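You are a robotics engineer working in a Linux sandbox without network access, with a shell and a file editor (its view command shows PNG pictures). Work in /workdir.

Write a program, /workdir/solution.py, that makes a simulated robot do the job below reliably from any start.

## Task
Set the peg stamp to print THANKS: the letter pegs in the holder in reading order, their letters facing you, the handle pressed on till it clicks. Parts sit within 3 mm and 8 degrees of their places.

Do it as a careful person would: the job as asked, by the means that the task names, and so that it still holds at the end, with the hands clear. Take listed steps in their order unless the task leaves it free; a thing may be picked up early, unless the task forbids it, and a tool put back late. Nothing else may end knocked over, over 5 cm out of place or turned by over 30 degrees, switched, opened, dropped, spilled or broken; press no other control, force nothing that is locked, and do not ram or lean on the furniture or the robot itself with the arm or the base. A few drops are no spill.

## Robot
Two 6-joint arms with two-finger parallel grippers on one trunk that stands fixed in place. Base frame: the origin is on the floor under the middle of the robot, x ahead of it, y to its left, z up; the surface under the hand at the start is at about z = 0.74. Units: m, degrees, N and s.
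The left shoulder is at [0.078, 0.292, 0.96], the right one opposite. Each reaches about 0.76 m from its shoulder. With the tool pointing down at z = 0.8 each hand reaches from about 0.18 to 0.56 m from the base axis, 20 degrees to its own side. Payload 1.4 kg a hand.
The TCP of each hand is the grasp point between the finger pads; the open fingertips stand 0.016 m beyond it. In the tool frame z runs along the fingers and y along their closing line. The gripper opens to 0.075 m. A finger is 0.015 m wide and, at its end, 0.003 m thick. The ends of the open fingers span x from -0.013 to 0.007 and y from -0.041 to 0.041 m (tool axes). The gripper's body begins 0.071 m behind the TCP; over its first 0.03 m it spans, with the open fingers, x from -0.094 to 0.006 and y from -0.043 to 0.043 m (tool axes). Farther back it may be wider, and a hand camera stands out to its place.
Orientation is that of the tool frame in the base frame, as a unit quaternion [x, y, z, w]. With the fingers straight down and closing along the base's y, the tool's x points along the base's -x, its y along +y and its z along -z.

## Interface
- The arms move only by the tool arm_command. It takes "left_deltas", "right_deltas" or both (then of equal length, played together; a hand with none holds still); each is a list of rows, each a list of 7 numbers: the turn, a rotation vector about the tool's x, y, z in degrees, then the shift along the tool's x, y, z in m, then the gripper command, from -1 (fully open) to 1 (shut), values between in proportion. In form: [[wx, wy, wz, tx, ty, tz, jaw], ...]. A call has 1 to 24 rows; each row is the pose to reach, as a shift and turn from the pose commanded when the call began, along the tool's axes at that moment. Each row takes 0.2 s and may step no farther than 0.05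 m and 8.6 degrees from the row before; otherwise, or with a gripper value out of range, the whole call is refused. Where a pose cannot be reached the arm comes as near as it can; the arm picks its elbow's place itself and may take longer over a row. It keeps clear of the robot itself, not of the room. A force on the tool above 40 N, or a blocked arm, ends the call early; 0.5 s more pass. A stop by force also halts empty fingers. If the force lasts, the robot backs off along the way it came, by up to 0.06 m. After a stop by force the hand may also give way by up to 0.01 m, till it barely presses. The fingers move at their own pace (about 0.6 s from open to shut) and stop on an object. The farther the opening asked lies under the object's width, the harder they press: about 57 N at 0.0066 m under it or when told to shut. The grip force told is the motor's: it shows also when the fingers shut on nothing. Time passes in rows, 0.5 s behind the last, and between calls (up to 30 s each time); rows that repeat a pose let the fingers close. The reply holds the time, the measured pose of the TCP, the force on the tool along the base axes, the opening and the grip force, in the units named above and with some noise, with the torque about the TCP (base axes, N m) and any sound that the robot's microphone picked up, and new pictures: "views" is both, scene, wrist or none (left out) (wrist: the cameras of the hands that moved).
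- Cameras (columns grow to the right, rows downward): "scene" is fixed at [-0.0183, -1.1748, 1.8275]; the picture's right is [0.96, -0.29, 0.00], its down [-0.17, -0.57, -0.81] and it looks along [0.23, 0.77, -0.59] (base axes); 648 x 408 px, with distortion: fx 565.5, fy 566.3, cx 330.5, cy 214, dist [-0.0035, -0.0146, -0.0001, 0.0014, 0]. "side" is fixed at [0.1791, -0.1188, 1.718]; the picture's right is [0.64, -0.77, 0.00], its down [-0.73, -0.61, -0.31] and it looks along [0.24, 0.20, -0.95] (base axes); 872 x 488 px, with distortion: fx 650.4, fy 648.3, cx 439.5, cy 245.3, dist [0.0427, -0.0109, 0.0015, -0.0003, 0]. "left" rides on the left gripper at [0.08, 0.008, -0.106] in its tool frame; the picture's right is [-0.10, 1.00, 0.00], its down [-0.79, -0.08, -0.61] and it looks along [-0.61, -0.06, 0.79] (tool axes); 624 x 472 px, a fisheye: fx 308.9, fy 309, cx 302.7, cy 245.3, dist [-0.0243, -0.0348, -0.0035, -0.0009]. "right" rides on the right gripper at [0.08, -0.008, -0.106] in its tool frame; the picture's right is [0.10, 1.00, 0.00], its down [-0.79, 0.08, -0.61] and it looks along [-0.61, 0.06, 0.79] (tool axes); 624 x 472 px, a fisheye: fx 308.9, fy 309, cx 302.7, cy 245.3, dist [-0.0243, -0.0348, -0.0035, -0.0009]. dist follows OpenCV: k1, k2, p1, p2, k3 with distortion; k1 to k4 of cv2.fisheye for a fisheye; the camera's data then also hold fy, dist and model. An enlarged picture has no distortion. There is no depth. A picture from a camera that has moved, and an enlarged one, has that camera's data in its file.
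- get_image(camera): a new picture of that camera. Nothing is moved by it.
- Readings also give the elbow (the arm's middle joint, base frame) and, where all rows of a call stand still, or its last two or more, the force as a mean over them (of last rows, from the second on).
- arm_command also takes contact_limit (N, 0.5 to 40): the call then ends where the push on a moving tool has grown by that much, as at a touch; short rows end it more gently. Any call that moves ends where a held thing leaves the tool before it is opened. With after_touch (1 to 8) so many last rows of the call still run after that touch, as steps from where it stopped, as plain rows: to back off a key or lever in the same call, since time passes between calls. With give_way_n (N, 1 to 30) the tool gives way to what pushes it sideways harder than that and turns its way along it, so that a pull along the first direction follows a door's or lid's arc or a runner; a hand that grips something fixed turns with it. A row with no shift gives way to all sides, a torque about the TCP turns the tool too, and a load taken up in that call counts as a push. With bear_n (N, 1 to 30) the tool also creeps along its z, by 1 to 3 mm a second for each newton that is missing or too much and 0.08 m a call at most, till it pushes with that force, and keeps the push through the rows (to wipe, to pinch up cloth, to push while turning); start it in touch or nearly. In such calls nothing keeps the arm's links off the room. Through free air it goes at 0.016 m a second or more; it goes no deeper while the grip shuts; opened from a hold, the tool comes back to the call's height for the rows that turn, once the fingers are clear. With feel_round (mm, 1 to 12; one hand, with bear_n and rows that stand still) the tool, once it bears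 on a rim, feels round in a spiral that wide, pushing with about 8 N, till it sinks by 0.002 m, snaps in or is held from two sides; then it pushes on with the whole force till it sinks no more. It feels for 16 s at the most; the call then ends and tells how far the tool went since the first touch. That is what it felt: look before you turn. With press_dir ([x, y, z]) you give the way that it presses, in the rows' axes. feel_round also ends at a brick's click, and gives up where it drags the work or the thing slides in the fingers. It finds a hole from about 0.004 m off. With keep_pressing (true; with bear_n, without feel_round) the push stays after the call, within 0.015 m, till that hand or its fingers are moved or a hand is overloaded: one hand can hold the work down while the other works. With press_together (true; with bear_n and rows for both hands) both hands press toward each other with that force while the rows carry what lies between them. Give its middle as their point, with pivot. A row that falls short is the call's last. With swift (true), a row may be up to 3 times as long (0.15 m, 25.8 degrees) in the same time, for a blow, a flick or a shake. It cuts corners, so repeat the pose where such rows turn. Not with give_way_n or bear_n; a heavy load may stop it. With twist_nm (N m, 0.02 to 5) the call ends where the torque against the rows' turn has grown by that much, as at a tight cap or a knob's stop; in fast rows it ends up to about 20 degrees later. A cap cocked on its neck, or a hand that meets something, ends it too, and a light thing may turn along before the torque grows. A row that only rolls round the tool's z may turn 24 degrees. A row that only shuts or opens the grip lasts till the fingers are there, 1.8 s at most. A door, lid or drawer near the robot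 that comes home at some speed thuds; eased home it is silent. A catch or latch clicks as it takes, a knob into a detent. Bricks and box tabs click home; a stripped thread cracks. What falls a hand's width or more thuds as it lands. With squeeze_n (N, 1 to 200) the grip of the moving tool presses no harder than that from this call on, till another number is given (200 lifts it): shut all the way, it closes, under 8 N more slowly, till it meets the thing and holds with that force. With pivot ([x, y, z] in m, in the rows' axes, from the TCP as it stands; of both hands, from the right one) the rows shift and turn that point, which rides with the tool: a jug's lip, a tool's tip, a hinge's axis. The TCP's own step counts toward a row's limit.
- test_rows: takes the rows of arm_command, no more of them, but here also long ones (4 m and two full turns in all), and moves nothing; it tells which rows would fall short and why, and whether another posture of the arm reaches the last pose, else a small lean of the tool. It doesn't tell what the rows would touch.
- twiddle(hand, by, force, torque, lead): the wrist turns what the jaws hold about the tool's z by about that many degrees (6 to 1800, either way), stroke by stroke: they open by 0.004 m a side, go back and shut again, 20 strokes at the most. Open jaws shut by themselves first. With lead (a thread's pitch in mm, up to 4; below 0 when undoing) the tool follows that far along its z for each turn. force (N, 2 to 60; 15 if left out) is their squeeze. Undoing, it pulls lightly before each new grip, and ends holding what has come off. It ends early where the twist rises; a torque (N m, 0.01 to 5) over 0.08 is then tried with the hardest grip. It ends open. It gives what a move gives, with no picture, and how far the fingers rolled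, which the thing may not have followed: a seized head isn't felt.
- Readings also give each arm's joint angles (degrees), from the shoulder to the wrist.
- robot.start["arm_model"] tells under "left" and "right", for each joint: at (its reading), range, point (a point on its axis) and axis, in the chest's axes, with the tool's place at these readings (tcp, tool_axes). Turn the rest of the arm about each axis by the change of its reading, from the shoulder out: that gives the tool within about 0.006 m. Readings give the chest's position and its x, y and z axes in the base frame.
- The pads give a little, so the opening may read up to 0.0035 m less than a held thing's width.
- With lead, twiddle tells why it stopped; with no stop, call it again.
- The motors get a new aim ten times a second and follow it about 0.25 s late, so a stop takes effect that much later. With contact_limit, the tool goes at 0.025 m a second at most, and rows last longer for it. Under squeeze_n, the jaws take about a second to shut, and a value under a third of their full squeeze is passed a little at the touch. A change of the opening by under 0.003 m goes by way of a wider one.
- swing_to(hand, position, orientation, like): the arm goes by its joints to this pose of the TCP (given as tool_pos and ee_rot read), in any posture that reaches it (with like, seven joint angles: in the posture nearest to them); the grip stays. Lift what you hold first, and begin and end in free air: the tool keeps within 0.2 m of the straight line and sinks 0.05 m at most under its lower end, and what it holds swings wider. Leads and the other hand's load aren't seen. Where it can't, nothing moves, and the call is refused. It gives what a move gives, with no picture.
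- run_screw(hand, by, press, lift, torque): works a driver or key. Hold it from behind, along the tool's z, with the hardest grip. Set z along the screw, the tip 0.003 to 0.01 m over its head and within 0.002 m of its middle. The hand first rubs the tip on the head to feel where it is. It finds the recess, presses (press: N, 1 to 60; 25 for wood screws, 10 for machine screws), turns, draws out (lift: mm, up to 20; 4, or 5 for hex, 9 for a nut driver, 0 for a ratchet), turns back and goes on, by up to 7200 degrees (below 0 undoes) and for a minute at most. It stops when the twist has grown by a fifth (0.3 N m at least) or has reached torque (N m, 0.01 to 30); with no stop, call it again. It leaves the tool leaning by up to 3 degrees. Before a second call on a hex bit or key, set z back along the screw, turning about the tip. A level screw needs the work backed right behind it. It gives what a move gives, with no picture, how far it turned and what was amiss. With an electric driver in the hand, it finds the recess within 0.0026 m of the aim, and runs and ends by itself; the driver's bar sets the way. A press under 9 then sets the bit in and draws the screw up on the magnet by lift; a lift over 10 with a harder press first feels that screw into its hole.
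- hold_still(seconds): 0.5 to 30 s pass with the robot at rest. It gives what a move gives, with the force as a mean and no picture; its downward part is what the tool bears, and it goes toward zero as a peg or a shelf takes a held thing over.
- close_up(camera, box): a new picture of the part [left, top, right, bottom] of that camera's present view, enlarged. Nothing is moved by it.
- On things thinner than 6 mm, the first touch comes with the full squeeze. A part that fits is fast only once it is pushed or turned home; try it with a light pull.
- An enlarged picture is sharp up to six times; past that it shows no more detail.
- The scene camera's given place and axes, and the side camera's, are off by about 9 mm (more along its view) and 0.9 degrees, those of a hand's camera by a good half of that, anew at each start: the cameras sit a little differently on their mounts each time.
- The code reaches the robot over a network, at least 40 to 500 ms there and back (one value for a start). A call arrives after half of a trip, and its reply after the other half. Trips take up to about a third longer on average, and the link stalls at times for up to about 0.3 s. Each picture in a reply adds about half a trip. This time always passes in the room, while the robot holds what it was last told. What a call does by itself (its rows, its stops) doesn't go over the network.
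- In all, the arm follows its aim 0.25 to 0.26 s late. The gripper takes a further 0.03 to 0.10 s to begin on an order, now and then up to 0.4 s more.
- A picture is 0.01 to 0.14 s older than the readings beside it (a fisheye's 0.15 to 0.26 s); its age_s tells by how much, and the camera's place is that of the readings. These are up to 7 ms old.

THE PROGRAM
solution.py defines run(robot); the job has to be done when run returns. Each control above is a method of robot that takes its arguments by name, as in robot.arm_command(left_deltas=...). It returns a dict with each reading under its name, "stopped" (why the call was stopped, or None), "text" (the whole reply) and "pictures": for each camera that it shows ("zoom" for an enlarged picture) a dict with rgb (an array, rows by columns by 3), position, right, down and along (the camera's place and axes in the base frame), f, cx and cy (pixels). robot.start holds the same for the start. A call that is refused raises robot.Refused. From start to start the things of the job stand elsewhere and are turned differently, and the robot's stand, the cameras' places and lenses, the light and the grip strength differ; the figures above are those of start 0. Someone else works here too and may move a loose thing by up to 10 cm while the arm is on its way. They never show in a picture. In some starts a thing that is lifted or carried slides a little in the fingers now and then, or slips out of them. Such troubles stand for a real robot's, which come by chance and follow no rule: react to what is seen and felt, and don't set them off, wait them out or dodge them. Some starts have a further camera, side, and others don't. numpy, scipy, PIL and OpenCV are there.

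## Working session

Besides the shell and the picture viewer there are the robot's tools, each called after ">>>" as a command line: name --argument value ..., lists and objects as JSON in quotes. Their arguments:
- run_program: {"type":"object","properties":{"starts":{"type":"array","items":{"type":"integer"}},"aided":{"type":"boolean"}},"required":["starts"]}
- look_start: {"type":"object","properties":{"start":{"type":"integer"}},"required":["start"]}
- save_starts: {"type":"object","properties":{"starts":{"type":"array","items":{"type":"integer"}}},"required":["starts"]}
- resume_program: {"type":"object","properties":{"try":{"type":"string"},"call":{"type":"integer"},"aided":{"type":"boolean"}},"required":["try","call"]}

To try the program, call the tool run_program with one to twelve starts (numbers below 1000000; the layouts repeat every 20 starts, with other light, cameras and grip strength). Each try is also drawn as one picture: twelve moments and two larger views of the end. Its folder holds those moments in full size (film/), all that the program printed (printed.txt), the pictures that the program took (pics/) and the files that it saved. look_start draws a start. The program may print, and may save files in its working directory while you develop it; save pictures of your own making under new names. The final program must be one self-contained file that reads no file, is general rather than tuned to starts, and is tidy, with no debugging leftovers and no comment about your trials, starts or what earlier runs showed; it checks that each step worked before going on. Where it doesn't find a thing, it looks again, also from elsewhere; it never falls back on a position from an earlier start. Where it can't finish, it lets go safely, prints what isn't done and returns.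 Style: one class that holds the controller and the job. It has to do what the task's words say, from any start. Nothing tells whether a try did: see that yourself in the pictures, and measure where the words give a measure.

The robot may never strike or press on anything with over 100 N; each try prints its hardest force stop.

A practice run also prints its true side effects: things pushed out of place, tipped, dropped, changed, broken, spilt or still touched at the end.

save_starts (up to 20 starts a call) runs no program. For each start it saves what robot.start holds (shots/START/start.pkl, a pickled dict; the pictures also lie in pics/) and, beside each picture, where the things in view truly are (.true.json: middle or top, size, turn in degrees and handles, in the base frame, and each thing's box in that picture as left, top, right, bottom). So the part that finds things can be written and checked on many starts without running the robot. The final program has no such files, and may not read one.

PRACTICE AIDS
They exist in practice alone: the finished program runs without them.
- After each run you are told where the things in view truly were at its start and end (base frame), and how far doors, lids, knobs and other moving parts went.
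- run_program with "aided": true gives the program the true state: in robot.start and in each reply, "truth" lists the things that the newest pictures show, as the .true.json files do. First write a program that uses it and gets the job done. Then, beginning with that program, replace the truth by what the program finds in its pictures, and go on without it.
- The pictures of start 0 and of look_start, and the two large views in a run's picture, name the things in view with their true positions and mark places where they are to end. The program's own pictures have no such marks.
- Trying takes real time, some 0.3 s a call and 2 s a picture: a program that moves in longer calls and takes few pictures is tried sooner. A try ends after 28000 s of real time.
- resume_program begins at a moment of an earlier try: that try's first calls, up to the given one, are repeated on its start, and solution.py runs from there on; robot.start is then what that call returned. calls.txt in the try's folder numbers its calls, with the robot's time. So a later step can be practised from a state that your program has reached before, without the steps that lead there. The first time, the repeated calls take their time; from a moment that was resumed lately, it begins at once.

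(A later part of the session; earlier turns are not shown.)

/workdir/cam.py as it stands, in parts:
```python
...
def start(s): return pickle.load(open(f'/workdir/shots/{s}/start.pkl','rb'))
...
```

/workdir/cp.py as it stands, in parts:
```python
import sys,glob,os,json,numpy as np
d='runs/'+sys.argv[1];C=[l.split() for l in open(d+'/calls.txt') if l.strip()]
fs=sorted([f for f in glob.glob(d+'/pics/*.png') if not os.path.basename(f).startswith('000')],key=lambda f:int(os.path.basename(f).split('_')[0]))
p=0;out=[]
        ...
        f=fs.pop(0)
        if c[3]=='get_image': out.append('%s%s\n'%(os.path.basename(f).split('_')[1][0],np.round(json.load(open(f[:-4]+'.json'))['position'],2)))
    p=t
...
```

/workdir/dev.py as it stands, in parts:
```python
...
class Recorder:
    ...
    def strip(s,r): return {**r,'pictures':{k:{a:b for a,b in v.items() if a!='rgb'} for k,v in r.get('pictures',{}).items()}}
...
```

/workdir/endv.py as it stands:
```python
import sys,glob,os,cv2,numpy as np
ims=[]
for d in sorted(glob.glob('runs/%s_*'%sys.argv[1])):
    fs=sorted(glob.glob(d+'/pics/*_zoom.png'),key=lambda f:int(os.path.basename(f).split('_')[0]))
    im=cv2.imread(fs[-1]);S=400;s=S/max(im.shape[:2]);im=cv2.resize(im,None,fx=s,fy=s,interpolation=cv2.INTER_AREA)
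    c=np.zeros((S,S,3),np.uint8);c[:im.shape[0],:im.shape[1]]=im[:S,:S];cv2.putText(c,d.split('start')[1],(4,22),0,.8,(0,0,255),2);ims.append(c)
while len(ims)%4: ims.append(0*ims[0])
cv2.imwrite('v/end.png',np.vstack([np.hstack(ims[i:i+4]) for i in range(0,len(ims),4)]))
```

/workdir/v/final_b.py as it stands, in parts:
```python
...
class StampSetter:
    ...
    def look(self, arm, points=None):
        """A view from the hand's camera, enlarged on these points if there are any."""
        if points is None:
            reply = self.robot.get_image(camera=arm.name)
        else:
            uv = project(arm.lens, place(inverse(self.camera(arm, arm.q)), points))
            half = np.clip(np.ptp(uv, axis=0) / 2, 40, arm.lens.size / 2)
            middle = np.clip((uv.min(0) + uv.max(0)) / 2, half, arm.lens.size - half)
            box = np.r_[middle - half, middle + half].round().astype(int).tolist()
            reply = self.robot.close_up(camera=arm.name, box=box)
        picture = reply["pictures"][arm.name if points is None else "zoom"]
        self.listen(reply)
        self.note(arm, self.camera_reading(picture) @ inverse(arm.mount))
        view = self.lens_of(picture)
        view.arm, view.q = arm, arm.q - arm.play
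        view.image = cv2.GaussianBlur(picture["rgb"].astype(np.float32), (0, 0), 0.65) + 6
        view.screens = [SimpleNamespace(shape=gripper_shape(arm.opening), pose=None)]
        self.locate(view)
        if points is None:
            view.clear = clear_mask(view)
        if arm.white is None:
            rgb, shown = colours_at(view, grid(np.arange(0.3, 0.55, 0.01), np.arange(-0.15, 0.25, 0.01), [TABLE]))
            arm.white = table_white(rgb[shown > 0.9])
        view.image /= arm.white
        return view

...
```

>>> run_program --starts '[829935,829302,603041,186078,193337,22334,26965,294526,302429,237384]'

```text
start 829935: the program ran to its end; ended at 687 s after 317 calls; force stops 0; side effects: none; picture: runs/031_start829935/film.png
truly, at the start (base frame, m): letter peg middle [0.32, 0.103, 0.761], turned -11.0 degrees; letter peg middle [0.297, 0.189, 0.761], turned -112.0 degrees; letter peg middle [0.563, -0.035, 0.761], turned -10.0 degrees; letter peg middle [0.301, 0.313, 0.761], turned -65.0 degrees; letter peg middle [0.283, -0.17, 0.761], turned 79.0 degrees; letter peg middle [0.418, 0.353, 0.761], turned 97.0 degrees; stamp handle middle [0.52, 0.089, 0.79], turned -100.0 degrees; letter rack middle [0.425, -0.12, 0.75], turned -90.0 degrees; peg holder middle [0.425, 0.065, 0.758], turned -90.0 degrees; letter rack middle [0.425, 0.25, 0.75], turned -90.0 degrees; handle rest middle [0.52, 0.089, 0.749], turned -100.0 degrees; dispenser rod middle [0.522, -0.391, 0.766], turned -57.0 degrees; rod rest middle [0.55, -0.395, 0.753], turned -90.0 degrees
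truly, at the end (base frame, m): letter peg middle [0.425, 0.114, 0.767], turned -90.0 degrees; letter peg middle [0.426, 0.094, 0.767], turned -90.0 degrees; letter peg middle [0.425, 0.074, 0.767], turned -90.0 degrees; letter peg middle [0.425, 0.055, 0.767], turned -91.0 degrees; letter peg middle [0.425, 0.035, 0.767], turned -90.0 degrees; letter peg middle [0.425, 0.015, 0.767], turned -89.0 degrees; stamp handle middle [0.425, 0.065, 0.8], turned 90.0 degrees; pink postal box right front ear middle [0.297, 0.524, 0.741], turned to -0.0 degrees (shut 90.0, open 0.0); pink postal box right inner wall middle [0.373, 0.468, 0.741], turned to 0.0 degrees (shut 90.0, open 0.0); pink postal box right wall top middle [0.373, 0.494, 0.741], turned to 0.0 degrees (shut 90.0, open 0.0); pink postal box right outer wall middle [0.373, 0.52, 0.741], turned to 0.0 degrees (shut 90.0, open 0.0); pink postal box front wall middle [0.296, 0.635, 0.741], turned to 0.0 degrees (shut 90.0, open 0.0); pink postal box right back ear middle [0.449, 0.524, 0.741], turned to 0.0 degrees (shut 90.0, open 0.0); pink postal box middle [0.373, 0.635, 0.741], turned -90.0 degrees; letter rack middle [0.425, 0.25, 0.75], turned -90.0 degrees; dispenser rod middle [0.522, -0.391, 0.766], turned -57.0 degrees
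truly, parts that move: pink postal box right inner wall turns from 90 (shut) to 0 (open) degrees: 0 at the start, 0 to 0 on the way, 0 at the end; pink postal box right wall top turns from 90 (shut) to 0 (open) degrees: 0 at the start, 0 to 0 on the way, 0 at the end; pink postal box right back ear turns from 90 (shut) to 0 (open) degrees: 0 at the start, 0 to 0 on the way, 0 at the end; pink postal box right front ear turns from 90 (shut) to 0 (open) degrees: -0 at the start, -0 to -0 on the way, -0 at the end; pink postal box right outer wall turns from 90 (shut) to 0 (open) degrees: 0 at the start, 0 to 0 on the way, 0 at the end; pink postal box front wall turns from 90 (shut) to 0 (open) degrees: 0 at the start, 0 to 0 on the way, 0 at the end; pink postal box right lid wing turns from 90 (shut) to 0 (open) degrees: 0 at the start, 0 to 0 on the way, 0 at the end; pink postal box back wall turns from 90 (shut) to 0 (open) degrees: -0 at the start, -0 to -0 on the way, -0 at the end
The stamp is set to THANKS.

start 829302: the program ran to its end; ended at 822 s after 399 calls; force stops 0; side effects: none; picture: runs/031_start829302/film.png
truly, at the start (base frame, m): letter peg middle [0.402, 0.178, 0.761], turned 75.0 degrees; letter peg middle [0.552, -0.339, 0.761], turned -154.0 degrees; letter peg middle [0.466, -0.324, 0.748], turned 58.0 degrees; letter peg middle [0.266, -0.13, 0.761], turned 157.0 degrees; letter peg middle [0.325, -0.003, 0.761], turned 128.0 degrees; letter peg middle [0.336, -0.108, 0.761], turned 127.0 degrees; stamp handle middle [0.557, 0.07, 0.753], turned 51.0 degrees; pink postal box front wall middle [0.296, 0.485, 0.741], turned to 0.0 degrees (shut 90.0, open 0.0); pink postal box right front ear middle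 [0.297, 0.374, 0.741], turned to -0.0 degrees (shut 90.0, open 0.0); pink postal box middle [0.373, 0.485, 0.741], turned -90.0 degrees; letter rack middle [0.496, -0.265, 0.75], turned -78.0 degrees; peg holder middle [0.425, -0.085, 0.758], turned -90.0 degrees; pink postal box right outer wall middle [0.373, 0.37, 0.741], turned to 0.0 degrees (shut 90.0, open 0.0); pink postal box right wall top middle [0.373, 0.344, 0.741], turned to 0.0 degrees (shut 90.0, open 0.0); pink postal box left front ear middle [0.297, 0.596, 0.741], turned to -0.0 degrees (shut 90.0, open 0.0); pink postal box right inner wall middle [0.373, 0.318, 0.741], turned to 0.0 degrees (shut 90.0, open 0.0)
truly, at the end (base frame, m): letter peg middle [0.426, -0.036, 0.767], turned -90.0 degrees; letter peg middle [0.425, -0.056, 0.767], turned -90.0 degrees; letter peg middle [0.426, -0.075, 0.767], turned -90.0 degrees; letter peg middle [0.426, -0.095, 0.767], turned -89.0 degrees; letter peg middle [0.425, -0.115, 0.767], turned -90.0 degrees; letter peg middle [0.426, -0.135, 0.767], turned -90.0 degrees; stamp handle middle [0.425, -0.085, 0.8], turned 90.0 degrees; pink postal box front wall middle [0.296, 0.485, 0.741], turned to 0.0 degrees (shut 90.0, open 0.0); pink postal box right front ear middle [0.297, 0.374, 0.741], turned to -0.0 degrees (shut 90.0, open 0.0); pink postal box middle [0.373, 0.485, 0.741], turned -90.0 degrees; pink postal box right outer wall middle [0.373, 0.37, 0.741], turned to 0.0 degrees (shut 90.0, open 0.0); pink postal box right wall top middle [0.373, 0.344, 0.741], turned to 0.0 degrees (shut 90.0, open 0.0); pink postal box right inner wall middle [0.373, 0.318, 0.741], turned to 0.0 degrees (shut 90.0, open 0.0); pink postal box back wall middle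 [0.451, 0.485, 0.741], turned to -0.0 degrees (shut 90.0, open 0.0); pink postal box right back ear middle [0.449, 0.374, 0.741], turned to 0.0 degrees (shut 90.0, open 0.0); dispenser rod middle [0.522, -0.541, 0.766], turned -57.0 degrees
truly, parts that move: pink postal box front wall turns from 90 (shut) to 0 (open) degrees: 0 at the start, 0 to 0 on the way, 0 at the end; pink postal box right front ear turns from 90 (shut) to 0 (open) degrees: -0 at the start, -0 to -0 on the way, -0 at the end; pink postal box right outer wall turns from 90 (shut) to 0 (open) degrees: 0 at the start, 0 to 0 on the way, 0 at the end; pink postal box right wall top turns from 90 (shut) to 0 (open) degrees: 0 at the start, 0 to 0 on the way, 0 at the end; pink postal box left front ear turns from 90 (shut) to 0 (open) degrees: -0 at the start, -0 to -0 on the way, -0 at the end; pink postal box right inner wall turns from 90 (shut) to 0 (open) degrees: 0 at the start, 0 to 0 on the way, 0 at the end; pink postal box back wall turns from 90 (shut) to 0 (open) degrees: -0 at the start, -0 to -0 on the way, -0 at the end; pink postal box left outer wall turns from 90 (shut) to 0 (open) degrees: 0 at the start, 0 to 0 on the way, 0 at the end
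Setback: A could not be measured.
The stamp is set to THANKS.

start 603041: the program ran to its end; ended at 582 s after 318 calls; force stops 0; side effects: none; picture: runs/031_start603041/film.png
truly, at the start (base frame, m): letter peg middle [0.322, -0.054, 0.761], turned 19.0 degrees; letter peg middle [0.506, -0.116, 0.761], turned 58.0 degrees; letter peg middle [0.49, 0.139, 0.761], turned -40.0 degrees; letter peg middle [0.277, 0.328, 0.761], turned -68.0 degrees; letter peg middle [0.257, 0.122, 0.761], turned -13.0 degrees; letter peg middle [0.257, -0.09, 0.761], turned 45.0 degrees; stamp handle middle [0.462, 0.021, 0.79], turned -99.0 degrees; letter rack middle [0.375, 0.25, 0.75], turned -90.0 degrees; letter rack middle [0.375, -0.12, 0.75], turned -90.0 degrees; peg holder middle [0.375, 0.065, 0.758], turned -90.0 degrees; handle rest middle [0.462, 0.021, 0.749], turned -99.0 degrees; pink postal box right inner wall middle [0.323, 0.468, 0.741], turned to 0.0 degrees (shut 90.0, open 0.0); pink postal box right wall top middle [0.323, 0.494, 0.741], turned to 0.0 degrees (shut 90.0, open 0.0); pink postal box right outer wall middle [0.323, 0.52, 0.741], turned to 0.0 degrees (shut 90.0, open 0.0); pink postal box right front ear middle [0.247, 0.524, 0.741], turned to -0.0 degrees (shut 90.0, open 0.0); pink postal box right back ear middle [0.399, 0.524, 0.741], turned to 0.0 degrees (shut 90.0, open 0.0)
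truly, at the end (base frame, m): letter peg middle [0.376, 0.114, 0.767], turned -90.0 degrees; letter peg middle [0.375, 0.094, 0.767], turned -90.0 degrees; letter peg middle [0.375, 0.075, 0.767], turned -90.0 degrees; letter peg middle [0.375, 0.055, 0.767], turned -90.0 degrees; letter peg middle [0.376, 0.035, 0.767], turned -90.0 degrees; letter peg middle [0.375, 0.015, 0.767], turned -89.0 degrees; stamp handle middle [0.375, 0.065, 0.8], turned 90.0 degrees; pink postal box right inner wall middle [0.323, 0.468, 0.741], turned to 0.0 degrees (shut 90.0, open 0.0); pink postal box right front ear middle [0.247, 0.524, 0.741], turned to -0.0 degrees (shut 90.0, open 0.0); pink postal box right wall top middle [0.323, 0.494, 0.741], turned to 0.0 degrees (shut 90.0, open 0.0); pink postal box right outer wall middle [0.323, 0.52, 0.741], turned to 0.0 degrees (shut 90.0, open 0.0); pink postal box right back ear middle [0.399, 0.524, 0.741], turned to 0.0 degrees (shut 90.0, open 0.0); pink postal box front wall middle [0.246, 0.635, 0.741], turned to 0.0 degrees (shut 90.0, open 0.0); letter rack middle [0.375, 0.25, 0.75], turned -90.0 degrees; dispenser rod middle [0.472, -0.391, 0.766], turned -57.0 degrees; pink postal box middle [0.323, 0.635, 0.741], turned -90.0 degrees
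truly, parts that move: pink postal box right inner wall turns from 90 (shut) to 0 (open) degrees: 0 at the start, 0 to 0 on the way, 0 at the end; pink postal box right wall top turns from 90 (shut) to 0 (open) degrees: 0 at the start, 0 to 0 on the way, 0 at the end; pink postal box right outer wall turns from 90 (shut) to 0 (open) degrees: 0 at the start, 0 to 0 on the way, 0 at the end; pink postal box right front ear turns from 90 (shut) to 0 (open) degrees: -0 at the start, -0 to -0 on the way, -0 at the end; pink postal box right back ear turns from 90 (shut) to 0 (open) degrees: 0 at the start, 0 to 0 on the way, 0 at the end; pink postal box right lid wing turns from 90 (shut) to 0 (open) degrees: 0 at the start, 0 to 0 on the way, 0 at the end; pink postal box front wall turns from 90 (shut) to 0 (open) degrees: 0 at the start, 0 to 0 on the way, 0 at the end
The stamp is set to THANKS.

start 186078: the program ran to its end; ended at 707 s after 375 calls; force stops 0; side effects: none; picture: runs/031_start186078/film.png
truly, at the start (base frame, m): letter peg middle [0.435, 0.045, 0.761], turned 62.0 degrees; letter peg middle [0.648, -0.211, 0.761], turned -156.0 degrees; letter peg middle [0.44, 0.005, 0.761], turned -134.0 degrees; letter peg middle [0.385, 0.115, 0.761], turned 32.0 degrees; letter peg middle [0.385, -0.068, 0.761], turned 116.0 degrees; letter peg middle [0.453, -0.043, 0.761], turned 176.0 degrees; stamp handle middle [0.577, -0.111, 0.764], turned 10.0 degrees; letter rack middle [0.525, 0.15, 0.75], turned -90.0 degrees; peg holder middle [0.525, -0.034, 0.758], turned -90.0 degrees; letter rack middle [0.525, -0.22, 0.75], turned -90.0 degrees; pink postal box right inner wall middle [0.473, 0.368, 0.741], turned to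 0.0 degrees (shut 90.0, open 0.0); handle rest middle [0.625, -0.035, 0.749], turned -90.0 degrees; pink postal box right front ear middle [0.397, 0.424, 0.741], turned to -0.0 degrees (shut 90.0, open 0.0); pink postal box right wall top middle [0.473, 0.394, 0.741], turned to 0.0 degrees (shut 90.0, open 0.0); pink postal box right outer wall middle [0.473, 0.42, 0.741], turned to 0.0 degrees (shut 90.0, open 0.0)
truly, at the end (base frame, m): letter peg middle [0.526, 0.014, 0.767], turned -90.0 degrees; letter peg middle [0.525, -0.006, 0.767], turned -90.0 degrees; letter peg middle [0.525, -0.025, 0.767], turned -90.0 degrees; letter peg middle [0.525, -0.045, 0.767], turned -91.0 degrees; letter peg middle [0.525, -0.065, 0.767], turned -90.0 degrees; letter peg middle [0.525, -0.085, 0.767], turned -90.0 degrees; stamp handle middle [0.525, -0.035, 0.8], turned -90.0 degrees; pink postal box right front ear middle [0.397, 0.424, 0.741], turned to -0.0 degrees (shut 90.0, open 0.0); pink postal box front wall middle [0.396, 0.535, 0.741], turned to 0.0 degrees (shut 90.0, open 0.0); pink postal box right outer wall middle [0.473, 0.42, 0.741], turned to 0.0 degrees (shut 90.0, open 0.0); pink postal box right wall top middle [0.473, 0.394, 0.741], turned to 0.0 degrees (shut 90.0, open 0.0); pink postal box right inner wall middle [0.473, 0.368, 0.741], turned to 0.0 degrees (shut 90.0, open 0.0); pink postal box middle [0.473, 0.535, 0.741], turned -90.0 degrees; pink postal box left front ear middle [0.397, 0.647, 0.741], turned to -0.0 degrees (shut 90.0, open 0.0); pink postal box left outer wall middle [0.473, 0.65, 0.741], turned to 0.0 degrees (shut 90.0, open 0.0); pink postal box right back ear middle [0.549, 0.424, 0.741], turned to 0.0 degrees (shut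 90.0, open 0.0)
truly, parts that move: pink postal box right inner wall turns from 90 (shut) to 0 (open) degrees: 0 at the start, 0 to 0 on the way, 0 at the end; pink postal box right front ear turns from 90 (shut) to 0 (open) degrees: -0 at the start, -0 to -0 on the way, -0 at the end; pink postal box right wall top turns from 90 (shut) to 0 (open) degrees: 0 at the start, 0 to 0 on the way, 0 at the end; pink postal box right outer wall turns from 90 (shut) to 0 (open) degrees: 0 at the start, 0 to 0 on the way, 0 at the end; pink postal box right back ear turns from 90 (shut) to 0 (open) degrees: 0 at the start, 0 to 0 on the way, 0 at the end; pink postal box front wall turns from 90 (shut) to 0 (open) degrees: 0 at the start, 0 to 0 on the way, 0 at the end; pink postal box left front ear turns from 90 (shut) to 0 (open) degrees: -0 at the start, -0 to -0 on the way, -0 at the end; pink postal box back wall turns from 90 (shut) to 0 (open) degrees: -0 at the start, -0 to -0 on the way, -0 at the end
Setback: a pose is out of reach.
Setback: handle is not as it was.
The stamp is set to THANKS.

start 193337: the program ran to its end; ended at 723 s after 392 calls; force stops 0; side effects: none; picture: runs/031_start193337/film.png
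truly, at the start (base frame, m): letter peg middle [0.395, 0.296, 0.761], turned -92.0 degrees; letter peg middle [0.577, -0.129, 0.761], turned -66.0 degrees; letter peg middle [0.32, -0.08, 0.761], turned -5.0 degrees; letter peg middle [0.362, -0.005, 0.761], turned 155.0 degrees; letter peg middle [0.336, 0.117, 0.761], turned 163.0 degrees; letter peg middle [0.556, 0.132, 0.761], turned 97.0 degrees; stamp handle middle [0.547, 0.263, 0.753], turned 125.0 degrees; pink postal box right inner wall middle [0.373, 0.418, 0.741], turned to 0.0 degrees (shut 90.0, open 0.0); dispenser rod middle [0.522, -0.441, 0.766], turned -57.0 degrees; letter rack middle [0.425, 0.2, 0.75], turned -90.0 degrees; pink postal box right wall top middle [0.373, 0.444, 0.741], turned to 0.0 degrees (shut 90.0, open 0.0); pink postal box right front ear middle [0.297, 0.474, 0.741], turned to -0.0 degrees (shut 90.0, open 0.0); pink postal box right outer wall middle [0.373, 0.47, 0.741], turned to 0.0 degrees (shut 90.0, open 0.0); letter rack middle [0.425, -0.17, 0.75], turned -90.0 degrees; rod rest middle [0.55, -0.445, 0.753], turned -90.0 degrees; pink postal box right back ear middle [0.449, 0.474, 0.741], turned to 0.0 degrees (shut 90.0, open 0.0)
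truly, at the end (base frame, m): letter peg middle [0.425, 0.064, 0.767], turned -90.0 degrees; letter peg middle [0.426, 0.045, 0.767], turned -90.0 degrees; letter peg middle [0.426, 0.025, 0.767], turned -90.0 degrees; letter peg middle [0.426, 0.005, 0.767], turned -90.0 degrees; letter peg middle [0.426, -0.015, 0.767], turned -90.0 degrees; letter peg middle [0.425, -0.035, 0.767], turned -90.0 degrees; stamp handle middle [0.425, 0.015, 0.8], turned 90.0 degrees; pink postal box right front ear middle [0.297, 0.474, 0.741], turned to -0.0 degrees (shut 90.0, open 0.0); pink postal box right wall top middle [0.373, 0.444, 0.741], turned to 0.0 degrees (shut 90.0, open 0.0); pink postal box right outer wall middle [0.373, 0.47, 0.741], turned to 0.0 degrees (shut 90.0, open 0.0); pink postal box right inner wall middle [0.373, 0.418, 0.741], turned to 0.0 degrees (shut 90.0, open 0.0); pink postal box front wall middle [0.296, 0.585, 0.741], turned to 0.0 degrees (shut 90.0, open 0.0); pink postal box middle [0.373, 0.585, 0.741], turned -90.0 degrees; pink postal box right back ear middle [0.449, 0.474, 0.741], turned to 0.0 degrees (shut 90.0, open 0.0); pink postal box back wall middle [0.451, 0.585, 0.741], turned to -0.0 degrees (shut 90.0, open 0.0); pink postal box left front ear middle [0.297, 0.696, 0.741], turned to -0.0 degrees (shut 90.0, open 0.0)
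truly, parts that move: pink postal box right inner wall turns from 90 (shut) to 0 (open) degrees: 0 at the start, 0 to 0 on the way, 0 at the end; pink postal box right wall top turns from 90 (shut) to 0 (open) degrees: 0 at the start, 0 to 0 on the way, 0 at the end; pink postal box right front ear turns from 90 (shut) to 0 (open) degrees: -0 at the start, -0 to -0 on the way, -0 at the end; pink postal box right outer wall turns from 90 (shut) to 0 (open) degrees: 0 at the start, 0 to 0 on the way, 0 at the end; pink postal box right back ear turns from 90 (shut) to 0 (open) degrees: 0 at the start, 0 to 0 on the way, 0 at the end; pink postal box front wall turns from 90 (shut) to 0 (open) degrees: 0 at the start, 0 to 0 on the way, 0 at the end; pink postal box back wall turns from 90 (shut) to 0 (open) degrees: -0 at the start, -0 to -0 on the way, -0 at the end; pink postal box right lid wing turns from 90 (shut) to 0 (open) degrees: 0 at the start, 0 to 0 on the way, 0 at the end
The stamp is set to THANKS.

start 22334: the program ran to its end; ended at 665 s after 325 calls; force stops 0; side effects: none; picture: runs/031_start22334/film.png
truly, at the start (base frame, m): letter peg middle [0.365, -0.013, 0.761], turned 127.0 degrees; letter peg middle [0.428, 0.067, 0.761], turned 78.0 degrees; letter peg middle [0.406, 0.147, 0.761], turned 179.0 degrees; letter peg middle [0.383, 0.23, 0.761], turned -48.0 degrees; letter peg middle [0.359, 0.146, 0.761], turned -34.0 degrees; letter peg middle [0.462, 0.123, 0.761], turned 48.0 degrees; stamp handle middle [0.574, -0.015, 0.764], turned 3.0 degrees; letter rack middle [0.525, 0.25, 0.75], turned -90.0 degrees; letter rack middle [0.525, -0.12, 0.75], turned -90.0 degrees; peg holder middle [0.525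, 0.065, 0.758], turned -90.0 degrees; pink postal box right inner wall middle [0.473, 0.468, 0.741], turned to 0.0 degrees (shut 90.0, open 0.0); pink postal box right wall top middle [0.473, 0.494, 0.741], turned to 0.0 degrees (shut 90.0, open 0.0); pink postal box right front ear middle [0.397, 0.524, 0.741], turned to -0.0 degrees (shut 90.0, open 0.0); pink postal box right outer wall middle [0.473, 0.52, 0.741], turned to 0.0 degrees (shut 90.0, open 0.0); handle rest middle [0.625, 0.065, 0.749], turned -90.0 degrees; pink postal box right back ear middle [0.549, 0.524, 0.741], turned to 0.0 degrees (shut 90.0, open 0.0)
truly, at the end (base frame, m): letter peg middle [0.525, 0.115, 0.767], turned -90.0 degrees; letter peg middle [0.525, 0.095, 0.767], turned -91.0 degrees; letter peg middle [0.525, 0.075, 0.767], turned -90.0 degrees; letter peg middle [0.525, 0.055, 0.767], turned -90.0 degrees; letter peg middle [0.525, 0.035, 0.767], turned -90.0 degrees; letter peg middle [0.525, 0.015, 0.767], turned -90.0 degrees; stamp handle middle [0.525, 0.065, 0.8], turned -90.0 degrees; pink postal box right front ear middle [0.397, 0.524, 0.741], turned to -0.0 degrees (shut 90.0, open 0.0); pink postal box right inner wall middle [0.473, 0.468, 0.741], turned to 0.0 degrees (shut 90.0, open 0.0); pink postal box right wall top middle [0.473, 0.494, 0.741], turned to 0.0 degrees (shut 90.0, open 0.0); pink postal box right outer wall middle [0.473, 0.52, 0.741], turned to 0.0 degrees (shut 90.0, open 0.0); pink postal box front wall middle [0.396, 0.635, 0.741], turned to 0.0 degrees (shut 90.0, open 0.0); pink postal box middle [0.473, 0.635, 0.741], turned -90.0 degrees; pink postal box right back ear middle [0.549, 0.524, 0.741], turned to 0.0 degrees (shut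 90.0, open 0.0); letter rack middle [0.525, 0.25, 0.75], turned -90.0 degrees; pink postal box left front ear middle [0.397, 0.747, 0.741], turned to -0.0 degrees (shut 90.0, open 0.0)
truly, parts that move: pink postal box right inner wall turns from 90 (shut) to 0 (open) degrees: 0 at the start, 0 to 0 on the way, 0 at the end; pink postal box right wall top turns from 90 (shut) to 0 (open) degrees: 0 at the start, 0 to 0 on the way, 0 at the end; pink postal box right front ear turns from 90 (shut) to 0 (open) degrees: -0 at the start, -0 to -0 on the way, -0 at the end; pink postal box right outer wall turns from 90 (shut) to 0 (open) degrees: 0 at the start, 0 to 0 on the way, 0 at the end; pink postal box right back ear turns from 90 (shut) to 0 (open) degrees: 0 at the start, 0 to 0 on the way, 0 at the end; pink postal box front wall turns from 90 (shut) to 0 (open) degrees: 0 at the start, 0 to 0 on the way, 0 at the end; pink postal box left front ear turns from 90 (shut) to 0 (open) degrees: -0 at the start, -0 to -0 on the way, -0 at the end
The stamp is set to THANKS.

start 26965: the program ran to its end; ended at 896 s after 469 calls; force stops 0; side effects: none; picture: runs/031_start26965/film.png
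truly, at the start (base frame, m): letter peg middle [0.407, 0.012, 0.761], turned -67.0 degrees; letter peg middle [0.586, -0.098, 0.761], turned -143.0 degrees; letter peg middle [0.342, -0.132, 0.761], turned 68.0 degrees; letter peg middle [0.314, 0.046, 0.761], turned 102.0 degrees; letter peg middle [0.361, -0.034, 0.761], turned -168.0 degrees; letter peg middle [0.32, 0.084, 0.761], turned 32.0 degrees; stamp handle middle [0.314, 0.24, 0.753], turned -90.0 degrees; letter rack middle [0.475, -0.12, 0.75], turned -90.0 degrees; letter rack middle [0.475, 0.25, 0.75], turned -90.0 degrees; peg holder middle [0.475, 0.065, 0.758], turned -90.0 degrees; handle rest middle [0.575, 0.065, 0.749], turned -90.0 degrees; dispenser rod middle [0.572, -0.391, 0.766], turned -57.0 degrees; pink postal box right inner wall middle [0.423, 0.468, 0.741], turned to 0.0 degrees (shut 90.0, open 0.0); pink postal box right wall top middle [0.423, 0.494, 0.741], turned to 0.0 degrees (shut 90.0, open 0.0); pink postal box right front ear middle [0.347, 0.524, 0.741], turned to -0.0 degrees (shut 90.0, open 0.0)
truly, at the end (base frame, m): letter peg middle [0.476, 0.114, 0.767], turned -90.0 degrees; letter peg middle [0.475, 0.094, 0.767], turned -90.0 degrees; letter peg middle [0.476, 0.074, 0.767], turned -90.0 degrees; letter peg middle [0.476, 0.055, 0.767], turned -90.0 degrees; letter peg middle [0.475, 0.035, 0.767], turned -90.0 degrees; letter peg middle [0.476, 0.015, 0.767], turned -90.0 degrees; stamp handle middle [0.476, 0.065, 0.8], turned 90.0 degrees; pink postal box right front ear middle [0.347, 0.524, 0.741], turned to -0.0 degrees (shut 90.0, open 0.0); pink postal box right inner wall middle [0.423, 0.468, 0.741], turned to 0.0 degrees (shut 90.0,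 open 0.0); pink postal box right wall top middle [0.423, 0.494, 0.741], turned to 0.0 degrees (shut 90.0, open 0.0); pink postal box right outer wall middle [0.423, 0.52, 0.741], turned to 0.0 degrees (shut 90.0, open 0.0); pink postal box front wall middle [0.346, 0.635, 0.741], turned to 0.0 degrees (shut 90.0, open 0.0); pink postal box right back ear middle [0.499, 0.524, 0.741], turned to 0.0 degrees (shut 90.0, open 0.0); pink postal box middle [0.423, 0.635, 0.741], turned -90.0 degrees; letter rack middle [0.475, 0.25, 0.75], turned -90.0 degrees; dispenser rod middle [0.572, -0.391, 0.766], turned -57.0 degrees
truly, parts that move: pink postal box right inner wall turns from 90 (shut) to 0 (open) degrees: 0 at the start, 0 to 0 on the way, 0 at the end; pink postal box right wall top turns from 90 (shut) to 0 (open) degrees: 0 at the start, 0 to 0 on the way, 0 at the end; pink postal box right front ear turns from 90 (shut) to 0 (open) degrees: -0 at the start, -0 to -0 on the way, -0 at the end; pink postal box right back ear turns from 90 (shut) to 0 (open) degrees: 0 at the start, 0 to 0 on the way, 0 at the end; pink postal box right outer wall turns from 90 (shut) to 0 (open) degrees: 0 at the start, 0 to 0 on the way, 0 at the end; pink postal box front wall turns from 90 (shut) to 0 (open) degrees: 0 at the start, 0 to 0 on the way, 0 at the end; pink postal box back wall turns from 90 (shut) to 0 (open) degrees: -0 at the start, -0 to -0 on the way, -0 at the end
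Setback: N is not home.
Setback: N could not be measured.
Setback: a pose is out of reach.
The stamp is set to THANKS.

start 294526: the program ran to its end; ended at 743 s after 325 calls; force stops 0; side effects: none; picture: runs/031_start294526/film.png
truly, at the start (base frame, m): letter peg middle [0.308, 0.117, 0.761], turned -124.0 degrees; letter peg middle [0.21, 0.194, 0.761], turned -8.0 degrees; letter peg middle [0.425, 0.177, 0.761], turned 98.0 degrees; letter peg middle [0.304, 0.028, 0.761], turned 142.0 degrees; letter peg middle [0.527, -0.123, 0.761], turned -80.0 degrees; letter peg middle [0.301, -0.015, 0.761], turned -44.0 degrees; stamp handle middle [0.44, 0.066, 0.765], turned -119.0 degrees; letter rack middle [0.375, 0.25, 0.75], turned -90.0 degrees; letter rack middle [0.375, -0.12, 0.75], turned -90.0 degrees; peg holder middle [0.375, 0.065, 0.758], turned -90.0 degrees; handle rest middle [0.475, 0.065, 0.749], turned -90.0 degrees; pink postal box right inner wall middle [0.323, 0.468, 0.741], turned to 0.0 degrees (shut 90.0, open 0.0); pink postal box right wall top middle [0.323, 0.494, 0.741], turned to 0.0 degrees (shut 90.0, open 0.0); dispenser rod middle [0.472, -0.391, 0.766], turned -57.0 degrees; pink postal box right outer wall middle [0.323, 0.52, 0.741], turned to 0.0 degrees (shut 90.0, open 0.0); pink postal box right back ear middle [0.399, 0.524, 0.741], turned to 0.0 degrees (shut 90.0, open 0.0)
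truly, at the end (base frame, m): letter peg middle [0.375, 0.114, 0.767], turned -90.0 degrees; letter peg middle [0.375, 0.094, 0.767], turned -90.0 degrees; letter peg middle [0.375, 0.075, 0.767], turned -90.0 degrees; letter peg middle [0.375, 0.055, 0.767], turned -90.0 degrees; letter peg middle [0.375, 0.035, 0.767], turned -89.0 degrees; letter peg middle [0.375, 0.015, 0.767], turned -90.0 degrees; stamp handle middle [0.375, 0.065, 0.8], turned 91.0 degrees; pink postal box right inner wall middle [0.323, 0.468, 0.741], turned to 0.0 degrees (shut 90.0, open 0.0); pink postal box right front ear middle [0.247, 0.524, 0.741], turned to -0.0 degrees (shut 90.0, open 0.0); pink postal box right wall top middle [0.323, 0.494, 0.741], turned to 0.0 degrees (shut 90.0, open 0.0); pink postal box right outer wall middle [0.323, 0.52, 0.741], turned to 0.0 degrees (shut 90.0, open 0.0); pink postal box right back ear middle [0.399, 0.524, 0.741], turned to 0.0 degrees (shut 90.0, open 0.0); pink postal box front wall middle [0.246, 0.635, 0.741], turned to 0.0 degrees (shut 90.0, open 0.0); dispenser rod middle [0.472, -0.391, 0.766], turned -57.0 degrees; letter rack middle [0.375, 0.25, 0.75], turned -90.0 degrees; pink postal box middle [0.323, 0.635, 0.741], turned -90.0 degrees
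truly, parts that move: pink postal box right inner wall turns from 90 (shut) to 0 (open) degrees: 0 at the start, 0 to 0 on the way, 0 at the end; pink postal box right wall top turns from 90 (shut) to 0 (open) degrees: 0 at the start, 0 to 0 on the way, 0 at the end; pink postal box right outer wall turns from 90 (shut) to 0 (open) degrees: 0 at the start, 0 to 0 on the way, 0 at the end; pink postal box right back ear turns from 90 (shut) to 0 (open) degrees: 0 at the start, 0 to 0 on the way, 0 at the end; pink postal box right front ear turns from 90 (shut) to 0 (open) degrees: -0 at the start, -0 to -0 on the way, -0 at the end; pink postal box front wall turns from 90 (shut) to 0 (open) degrees: 0 at the start, 0 to 0 on the way, 0 at the end
The stamp is set to THANKS.

start 302429: the program ran to its end; ended at 678 s after 362 calls; force stops 0; side effects: none; picture: runs/031_start302429/film.png
truly, at the start (base frame, m): letter peg middle [0.397, 0.32, 0.761], turned -113.0 degrees; letter peg middle [0.306, -0.051, 0.761], turned 77.0 degrees; letter peg middle [0.534, 0.044, 0.761], turned -25.0 degrees; letter peg middle [0.274, 0.057, 0.761], turned 138.0 degrees; letter peg middle [0.269, -0.021, 0.761], turned -83.0 degrees; letter peg middle [0.337, 0.321, 0.761], turned -20.0 degrees; stamp handle middle [0.497, -0.193, 0.753], turned 87.0 degrees; letter rack middle [0.375, -0.17, 0.75], turned -90.0 degrees; letter rack middle [0.375, 0.2, 0.75], turned -90.0 degrees; peg holder middle [0.375, 0.015, 0.758], turned -90.0 degrees; handle rest middle [0.475, 0.015, 0.749], turned -90.0 degrees; pink postal box right inner wall middle [0.323, 0.418, 0.741], turned to 0.0 degrees (shut 90.0, open 0.0); pink postal box right wall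 top middle [0.323, 0.444, 0.741], turned to 0.0 degrees (shut 90.0, open 0.0); dispenser rod middle [0.472, -0.441, 0.766], turned -57.0 degrees; leaflet middle [0.667, 0.015, 0.873], turned -90.0 degrees; pink postal box right outer wall middle [0.323, 0.47, 0.741], turned to 0.0 degrees (shut 90.0, open 0.0)
truly, at the end (base frame, m): letter peg middle [0.375, 0.064, 0.767], turned -90.0 degrees; letter peg middle [0.375, 0.044, 0.767], turned -89.0 degrees; letter peg middle [0.375, 0.024, 0.767], turned -90.0 degrees; letter peg middle [0.375, 0.005, 0.767], turned -90.0 degrees; letter peg middle [0.375, -0.015, 0.767], turned -90.0 degrees; letter peg middle [0.375, -0.035, 0.767], turned -90.0 degrees; stamp handle middle [0.375, 0.014, 0.8], turned 90.0 degrees; pink postal box right front ear middle [0.247, 0.474, 0.741], turned to -0.0 degrees (shut 90.0, open 0.0); pink postal box right wall top middle [0.323, 0.444, 0.741], turned to 0.0 degrees (shut 90.0, open 0.0); pink postal box right inner wall middle [0.323, 0.418, 0.741], turned to 0.0 degrees (shut 90.0, open 0.0); pink postal box right outer wall middle [0.323, 0.47, 0.741], turned to 0.0 degrees (shut 90.0, open 0.0); pink postal box front wall middle [0.246, 0.585, 0.741], turned to 0.0 degrees (shut 90.0, open 0.0); pink postal box right back ear middle [0.399, 0.474, 0.741], turned to 0.0 degrees (shut 90.0, open 0.0); pink postal box middle [0.323, 0.585, 0.741], turned -90.0 degrees; dispenser rod middle [0.472, -0.441, 0.766], turned -57.0 degrees; pink postal box back wall middle [0.401, 0.585, 0.741], turned to -0.0 degrees (shut 90.0, open 0.0)
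truly, parts that move: pink postal box right inner wall turns from 90 (shut) to 0 (open) degrees: 0 at the start, 0 to 0 on the way, 0 at the end; pink postal box right wall top turns from 90 (shut) to 0 (open) degrees: 0 at the start, 0 to 0 on the way, 0 at the end; pink postal box right outer wall turns from 90 (shut) to 0 (open) degrees: 0 at the start, 0 to 0 on the way, 0 at the end; pink postal box right back ear turns from 90 (shut) to 0 (open) degrees: 0 at the start, 0 to 0 on the way, 0 at the end; pink postal box right front ear turns from 90 (shut) to 0 (open) degrees: -0 at the start, -0 to -0 on the way, -0 at the end; pink postal box right lid wing turns from 90 (shut) to 0 (open) degrees: 0 at the start, 0 to 0 on the way, 0 at the end; pink postal box front wall turns from 90 (shut) to 0 (open) degrees: 0 at the start, 0 to 0 on the way, 0 at the end; pink postal box back wall turns from 90 (shut) to 0 (open) degrees: -0 at the start, -0 to -0 on the way, -0 at the end
Setback: handle has left the fingers.
The stamp is set to THANKS.

start 237384: the program ran to its end; ended at 801 s after 386 calls; force stops 0; side effects: none; picture: runs/031_start237384/film.png
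truly, at the start (base frame, m): letter peg middle [0.612, 0.317, 0.761], turned 100.0 degrees; letter peg middle [0.381, -0.165, 0.761], turned 10.0 degrees; letter peg middle [0.529, -0.171, 0.761], turned 18.0 degrees; letter peg middle [0.444, 0.074, 0.761], turned -18.0 degrees; letter peg middle [0.392, -0.084, 0.761], turned 18.0 degrees; letter peg middle [0.589, 0.188, 0.761], turned -69.0 degrees; stamp handle middle [0.683, 0.022, 0.761], turned 78.0 degrees; pink postal box right front ear middle [0.397, 0.524, 0.741], turned to -0.0 degrees (shut 90.0, open 0.0); pink postal box front wall middle [0.396, 0.635, 0.741], turned to 0.0 degrees (shut 90.0, open 0.0); pink postal box right inner wall middle [0.473, 0.468, 0.741], turned to 0.0 degrees (shut 90.0, open 0.0); pink postal box right wall top middle [0.473, 0.494, 0.741], turned to 0.0 degrees (shut 90.0, open 0.0); pink postal box right outer wall middle [0.473, 0.52, 0.741], turned to 0.0 degrees (shut 90.0, open 0.0); pink postal box middle [0.473, 0.635, 0.741], turned -90.0 degrees; pink postal box right back ear middle [0.549, 0.524, 0.741], turned to 0.0 degrees (shut 90.0, open 0.0); pink postal box left front ear middle [0.397, 0.747, 0.741], turned to -0.0 degrees (shut 90.0, open 0.0); dispenser rod middle [0.622, -0.391, 0.766], turned -57.0 degrees
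truly, at the end (base frame, m): letter peg middle [0.525, 0.115, 0.767], turned -90.0 degrees; letter peg middle [0.525, 0.096, 0.767], turned -90.0 degrees; letter peg middle [0.525, 0.076, 0.767], turned -90.0 degrees; letter peg middle [0.525, 0.056, 0.767], turned -89.0 degrees; letter peg middle [0.525, 0.036, 0.767], turned -90.0 degrees; letter peg middle [0.525, 0.016, 0.767], turned -90.0 degrees; stamp handle middle [0.525, 0.066, 0.8], turned 90.0 degrees; pink postal box right front ear middle [0.397, 0.524, 0.741], turned to -0.0 degrees (shut 90.0, open 0.0); pink postal box right inner wall middle [0.473, 0.468, 0.741], turned to 0.0 degrees (shut 90.0, open 0.0); pink postal box right wall top middle [0.473, 0.494, 0.741], turned to 0.0 degrees (shut 90.0, open 0.0); pink postal box right outer wall middle [0.473, 0.52, 0.741], turned to 0.0 degrees (shut 90.0, open 0.0); pink postal box front wall middle [0.396, 0.635, 0.741], turned to 0.0 degrees (shut 90.0, open 0.0); pink postal box middle [0.473, 0.635, 0.741], turned -90.0 degrees; pink postal box right back ear middle [0.549, 0.524, 0.741], turned to 0.0 degrees (shut 90.0, open 0.0); letter rack middle [0.525, 0.25, 0.75], turned -90.0 degrees; pink postal box back wall middle [0.55, 0.635, 0.741], turned to -0.0 degrees (shut 90.0, open 0.0)
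truly, parts that move: pink postal box right front ear turns from 90 (shut) to 0 (open) degrees: -0 at the start, -0 to -0 on the way, -0 at the end; pink postal box front wall turns from 90 (shut) to 0 (open) degrees: 0 at the start, 0 to 0 on the way, 0 at the end; pink postal box right inner wall turns from 90 (shut) to 0 (open) degrees: 0 at the start, 0 to 0 on the way, 0 at the end; pink postal box right wall top turns from 90 (shut) to 0 (open) degrees: 0 at the start, 0 to 0 on the way, 0 at the end; pink postal box right outer wall turns from 90 (shut) to 0 (open) degrees: 0 at the start, 0 to 0 on the way, 0 at the end; pink postal box right back ear turns from 90 (shut) to 0 (open) degrees: 0 at the start, 0 to 0 on the way, 0 at the end; pink postal box left front ear turns from 90 (shut) to 0 (open) degrees: -0 at the start, -0 to -0 on the way, -0 at the end; pink postal box back wall turns from 90 (shut) to 0 (open) degrees: -0 at the start, -0 to -0 on the way, -0 at the end
The stamp is set to THANKS.
```

```bash
cd /workdir && python endv.py 031; cmp solution.py v/final_b.py && echo same
```

```text
same
```

View /workdir/v/end.png

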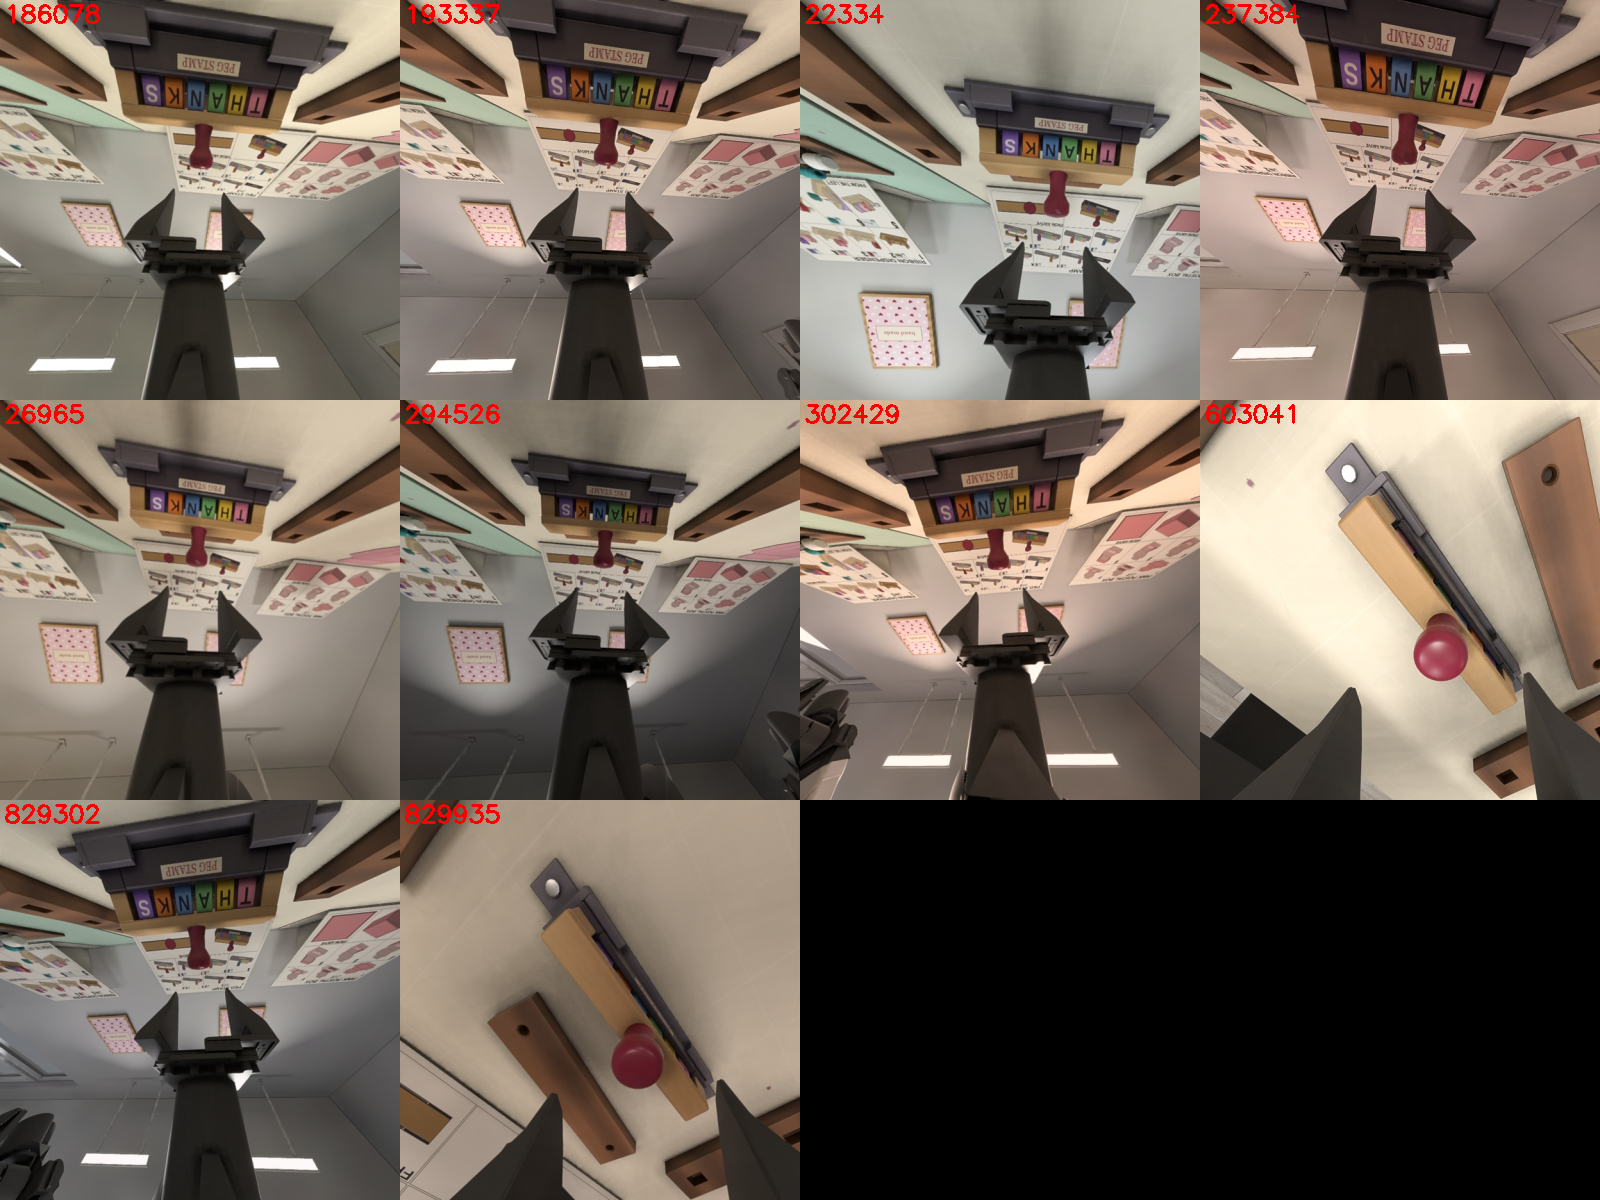

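```bash
cd /workdir && for s in 26965 302429 186078; do echo $s; python pq.py 031_start$s; done
```

```text
26965
  1 GG..Gz..Gz ..Gz.....G z.Gz..Gz.. Gz.Gz...Gz ..Gz....Gz ...Gz.Gz.. Gz.Gz.Gz.G z...z.z... .z.zz..zz. .....zz.Gz
101 ....z.z... ..z.zz.... ...zz..... ......zz.. ......zz.. ..Gz...z.. z...z...z. ......Gz.. .z..z....z ..zz...zz.
201 ........zz ..Gz...z.. z...z...zz ...zz..... ....zz.Gz. ..Gz...Gz. Gz....Gz.G ..G.G...Gz .Gz..z.z.. .....z..z.
301 ......Gz.. .z.z....z. .zz...zz.. ....zz.Gz. ..z.z....z .zz.....zz .........z z.Gz...z.z ...z..zz.. ..zz.....z
401 z.zz.Gz.Gz .Gz..z.z.. ..z...z... ....Gz.... z.z....z.. .zz....zz. ......zz.
lowest camera z (0.846, 458)
302429
  1 GG..Gz..Gz .Gz....Gz. .Gz..Gz..G z.Gz...Gz. .Gz.Gz.... Gz...Gz..G z..Gz..Gz. .Gz..z.z.. .z.zz..zz. .......zz.
101 Gz..z.z... .z.z...... .Gz...z.z. ...z..zz.. .zz.....zz .Gz.Gz..z. z....z..zz ..zz.....z z.Gz...z.z ....z..zz.
201 .zz.....zz .Gz..z.z.. ..z..zz... zz......zz ..Gz..z.z. ..z..zz... zz........ zz.zz..Gz. .z.z...... ..G...G...
301 G.Gz....z. z....z...z .......Gz. ...z..z... z...zz...z z........z z.
lowest camera z (0.8013, 350)
186078
  1 GG..Gz.Gz. ..Gz..Gz.G z..Gz..Gz. Gz...Gz.Gz .Gz...Gz.G z.Gz..Gz.G z..Gz...Gz ..z.z....z ...zzz...z .......Gz.
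101 ..z.z...z. ..zz..zz.. .....zz..G z..z..z... z...zz.... zz........ zz.Gz.Gz.. z.z...z... zz...zz... ....zz.Gz.
201 ..z.z..... z..zz..zz. ....zz.Gz. ...z.z...z ....zz.... .zz......z z..Gz...z. .z.....z.. zz....zz.. .....zz.zz
301 .Gz.Gz..z. .z...Gz.Gz ..z.z...z. ...z...... ..Gz...z.z ...z..zz.. .zz....... ..zz.
lowest camera z (0.7914, 362)
```

```bash
cd /workdir && cat > mx.py <<'E'
import sys,glob,os,cv2,numpy as np
def load(run):
    d='runs/'+run;C=[l.split() for l in open(d+'/calls.txt') if l.strip()]
    fs=sorted([f for f in glob.glob(d+'/pics/*.png') if not os.path.basename(f).startswith('000')],key=lambda f:int(os.path.basename(f).split('_')[0]))
    s=''.join({'get_image':'G','close_up':'z'}.get(c[3],'.') for c in C)
    return {int(c[0]):fs.pop(0) for c in C if c[3] in('get_image','close_up')},s
items=[]
import re
for r in ('603041','829935'):
    P,s=load('031_start'+r);m=list(re.finditer(r'zz\.+zz\.+G',s))[-1];k=s.rfind('zz',m.start(),m.end())+2;items.append((r,k,P[k]))
P,s=load('031_start26965');items+=[('N',k,P[k]) for k in (217,223,225,233,234,241,242,250,254,260,269,279,283,285,287,296,299,308)if k in P]
P,s=load('031_start302429');items+=[('h',k,P[k]) for k in (276,282,284,293,297,301,304)if k in P]
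S=260;ims=[]
for n,k,f in items:
    im=cv2.imread(f);q=S/max(im.shape[:2]);im=cv2.resize(im,None,fx=q,fy=q,interpolation=cv2.INTER_AREA)
    c=np.zeros((S,S,3),np.uint8);c[:im.shape[0],:im.shape[1]]=im[:S,:S];cv2.putText(c,'%s %d'%(n,k),(4,18),0,.6,(0,0,255),2);ims.append(c)
while len(ims)%6: ims.append(0*ims[0])
cv2.imwrite('v/m.png',np.vstack([np.hstack(ims[i:i+6]) for i in range(0,len(ims),6)]))
E
python mx.py
```

```text
(no output)
```

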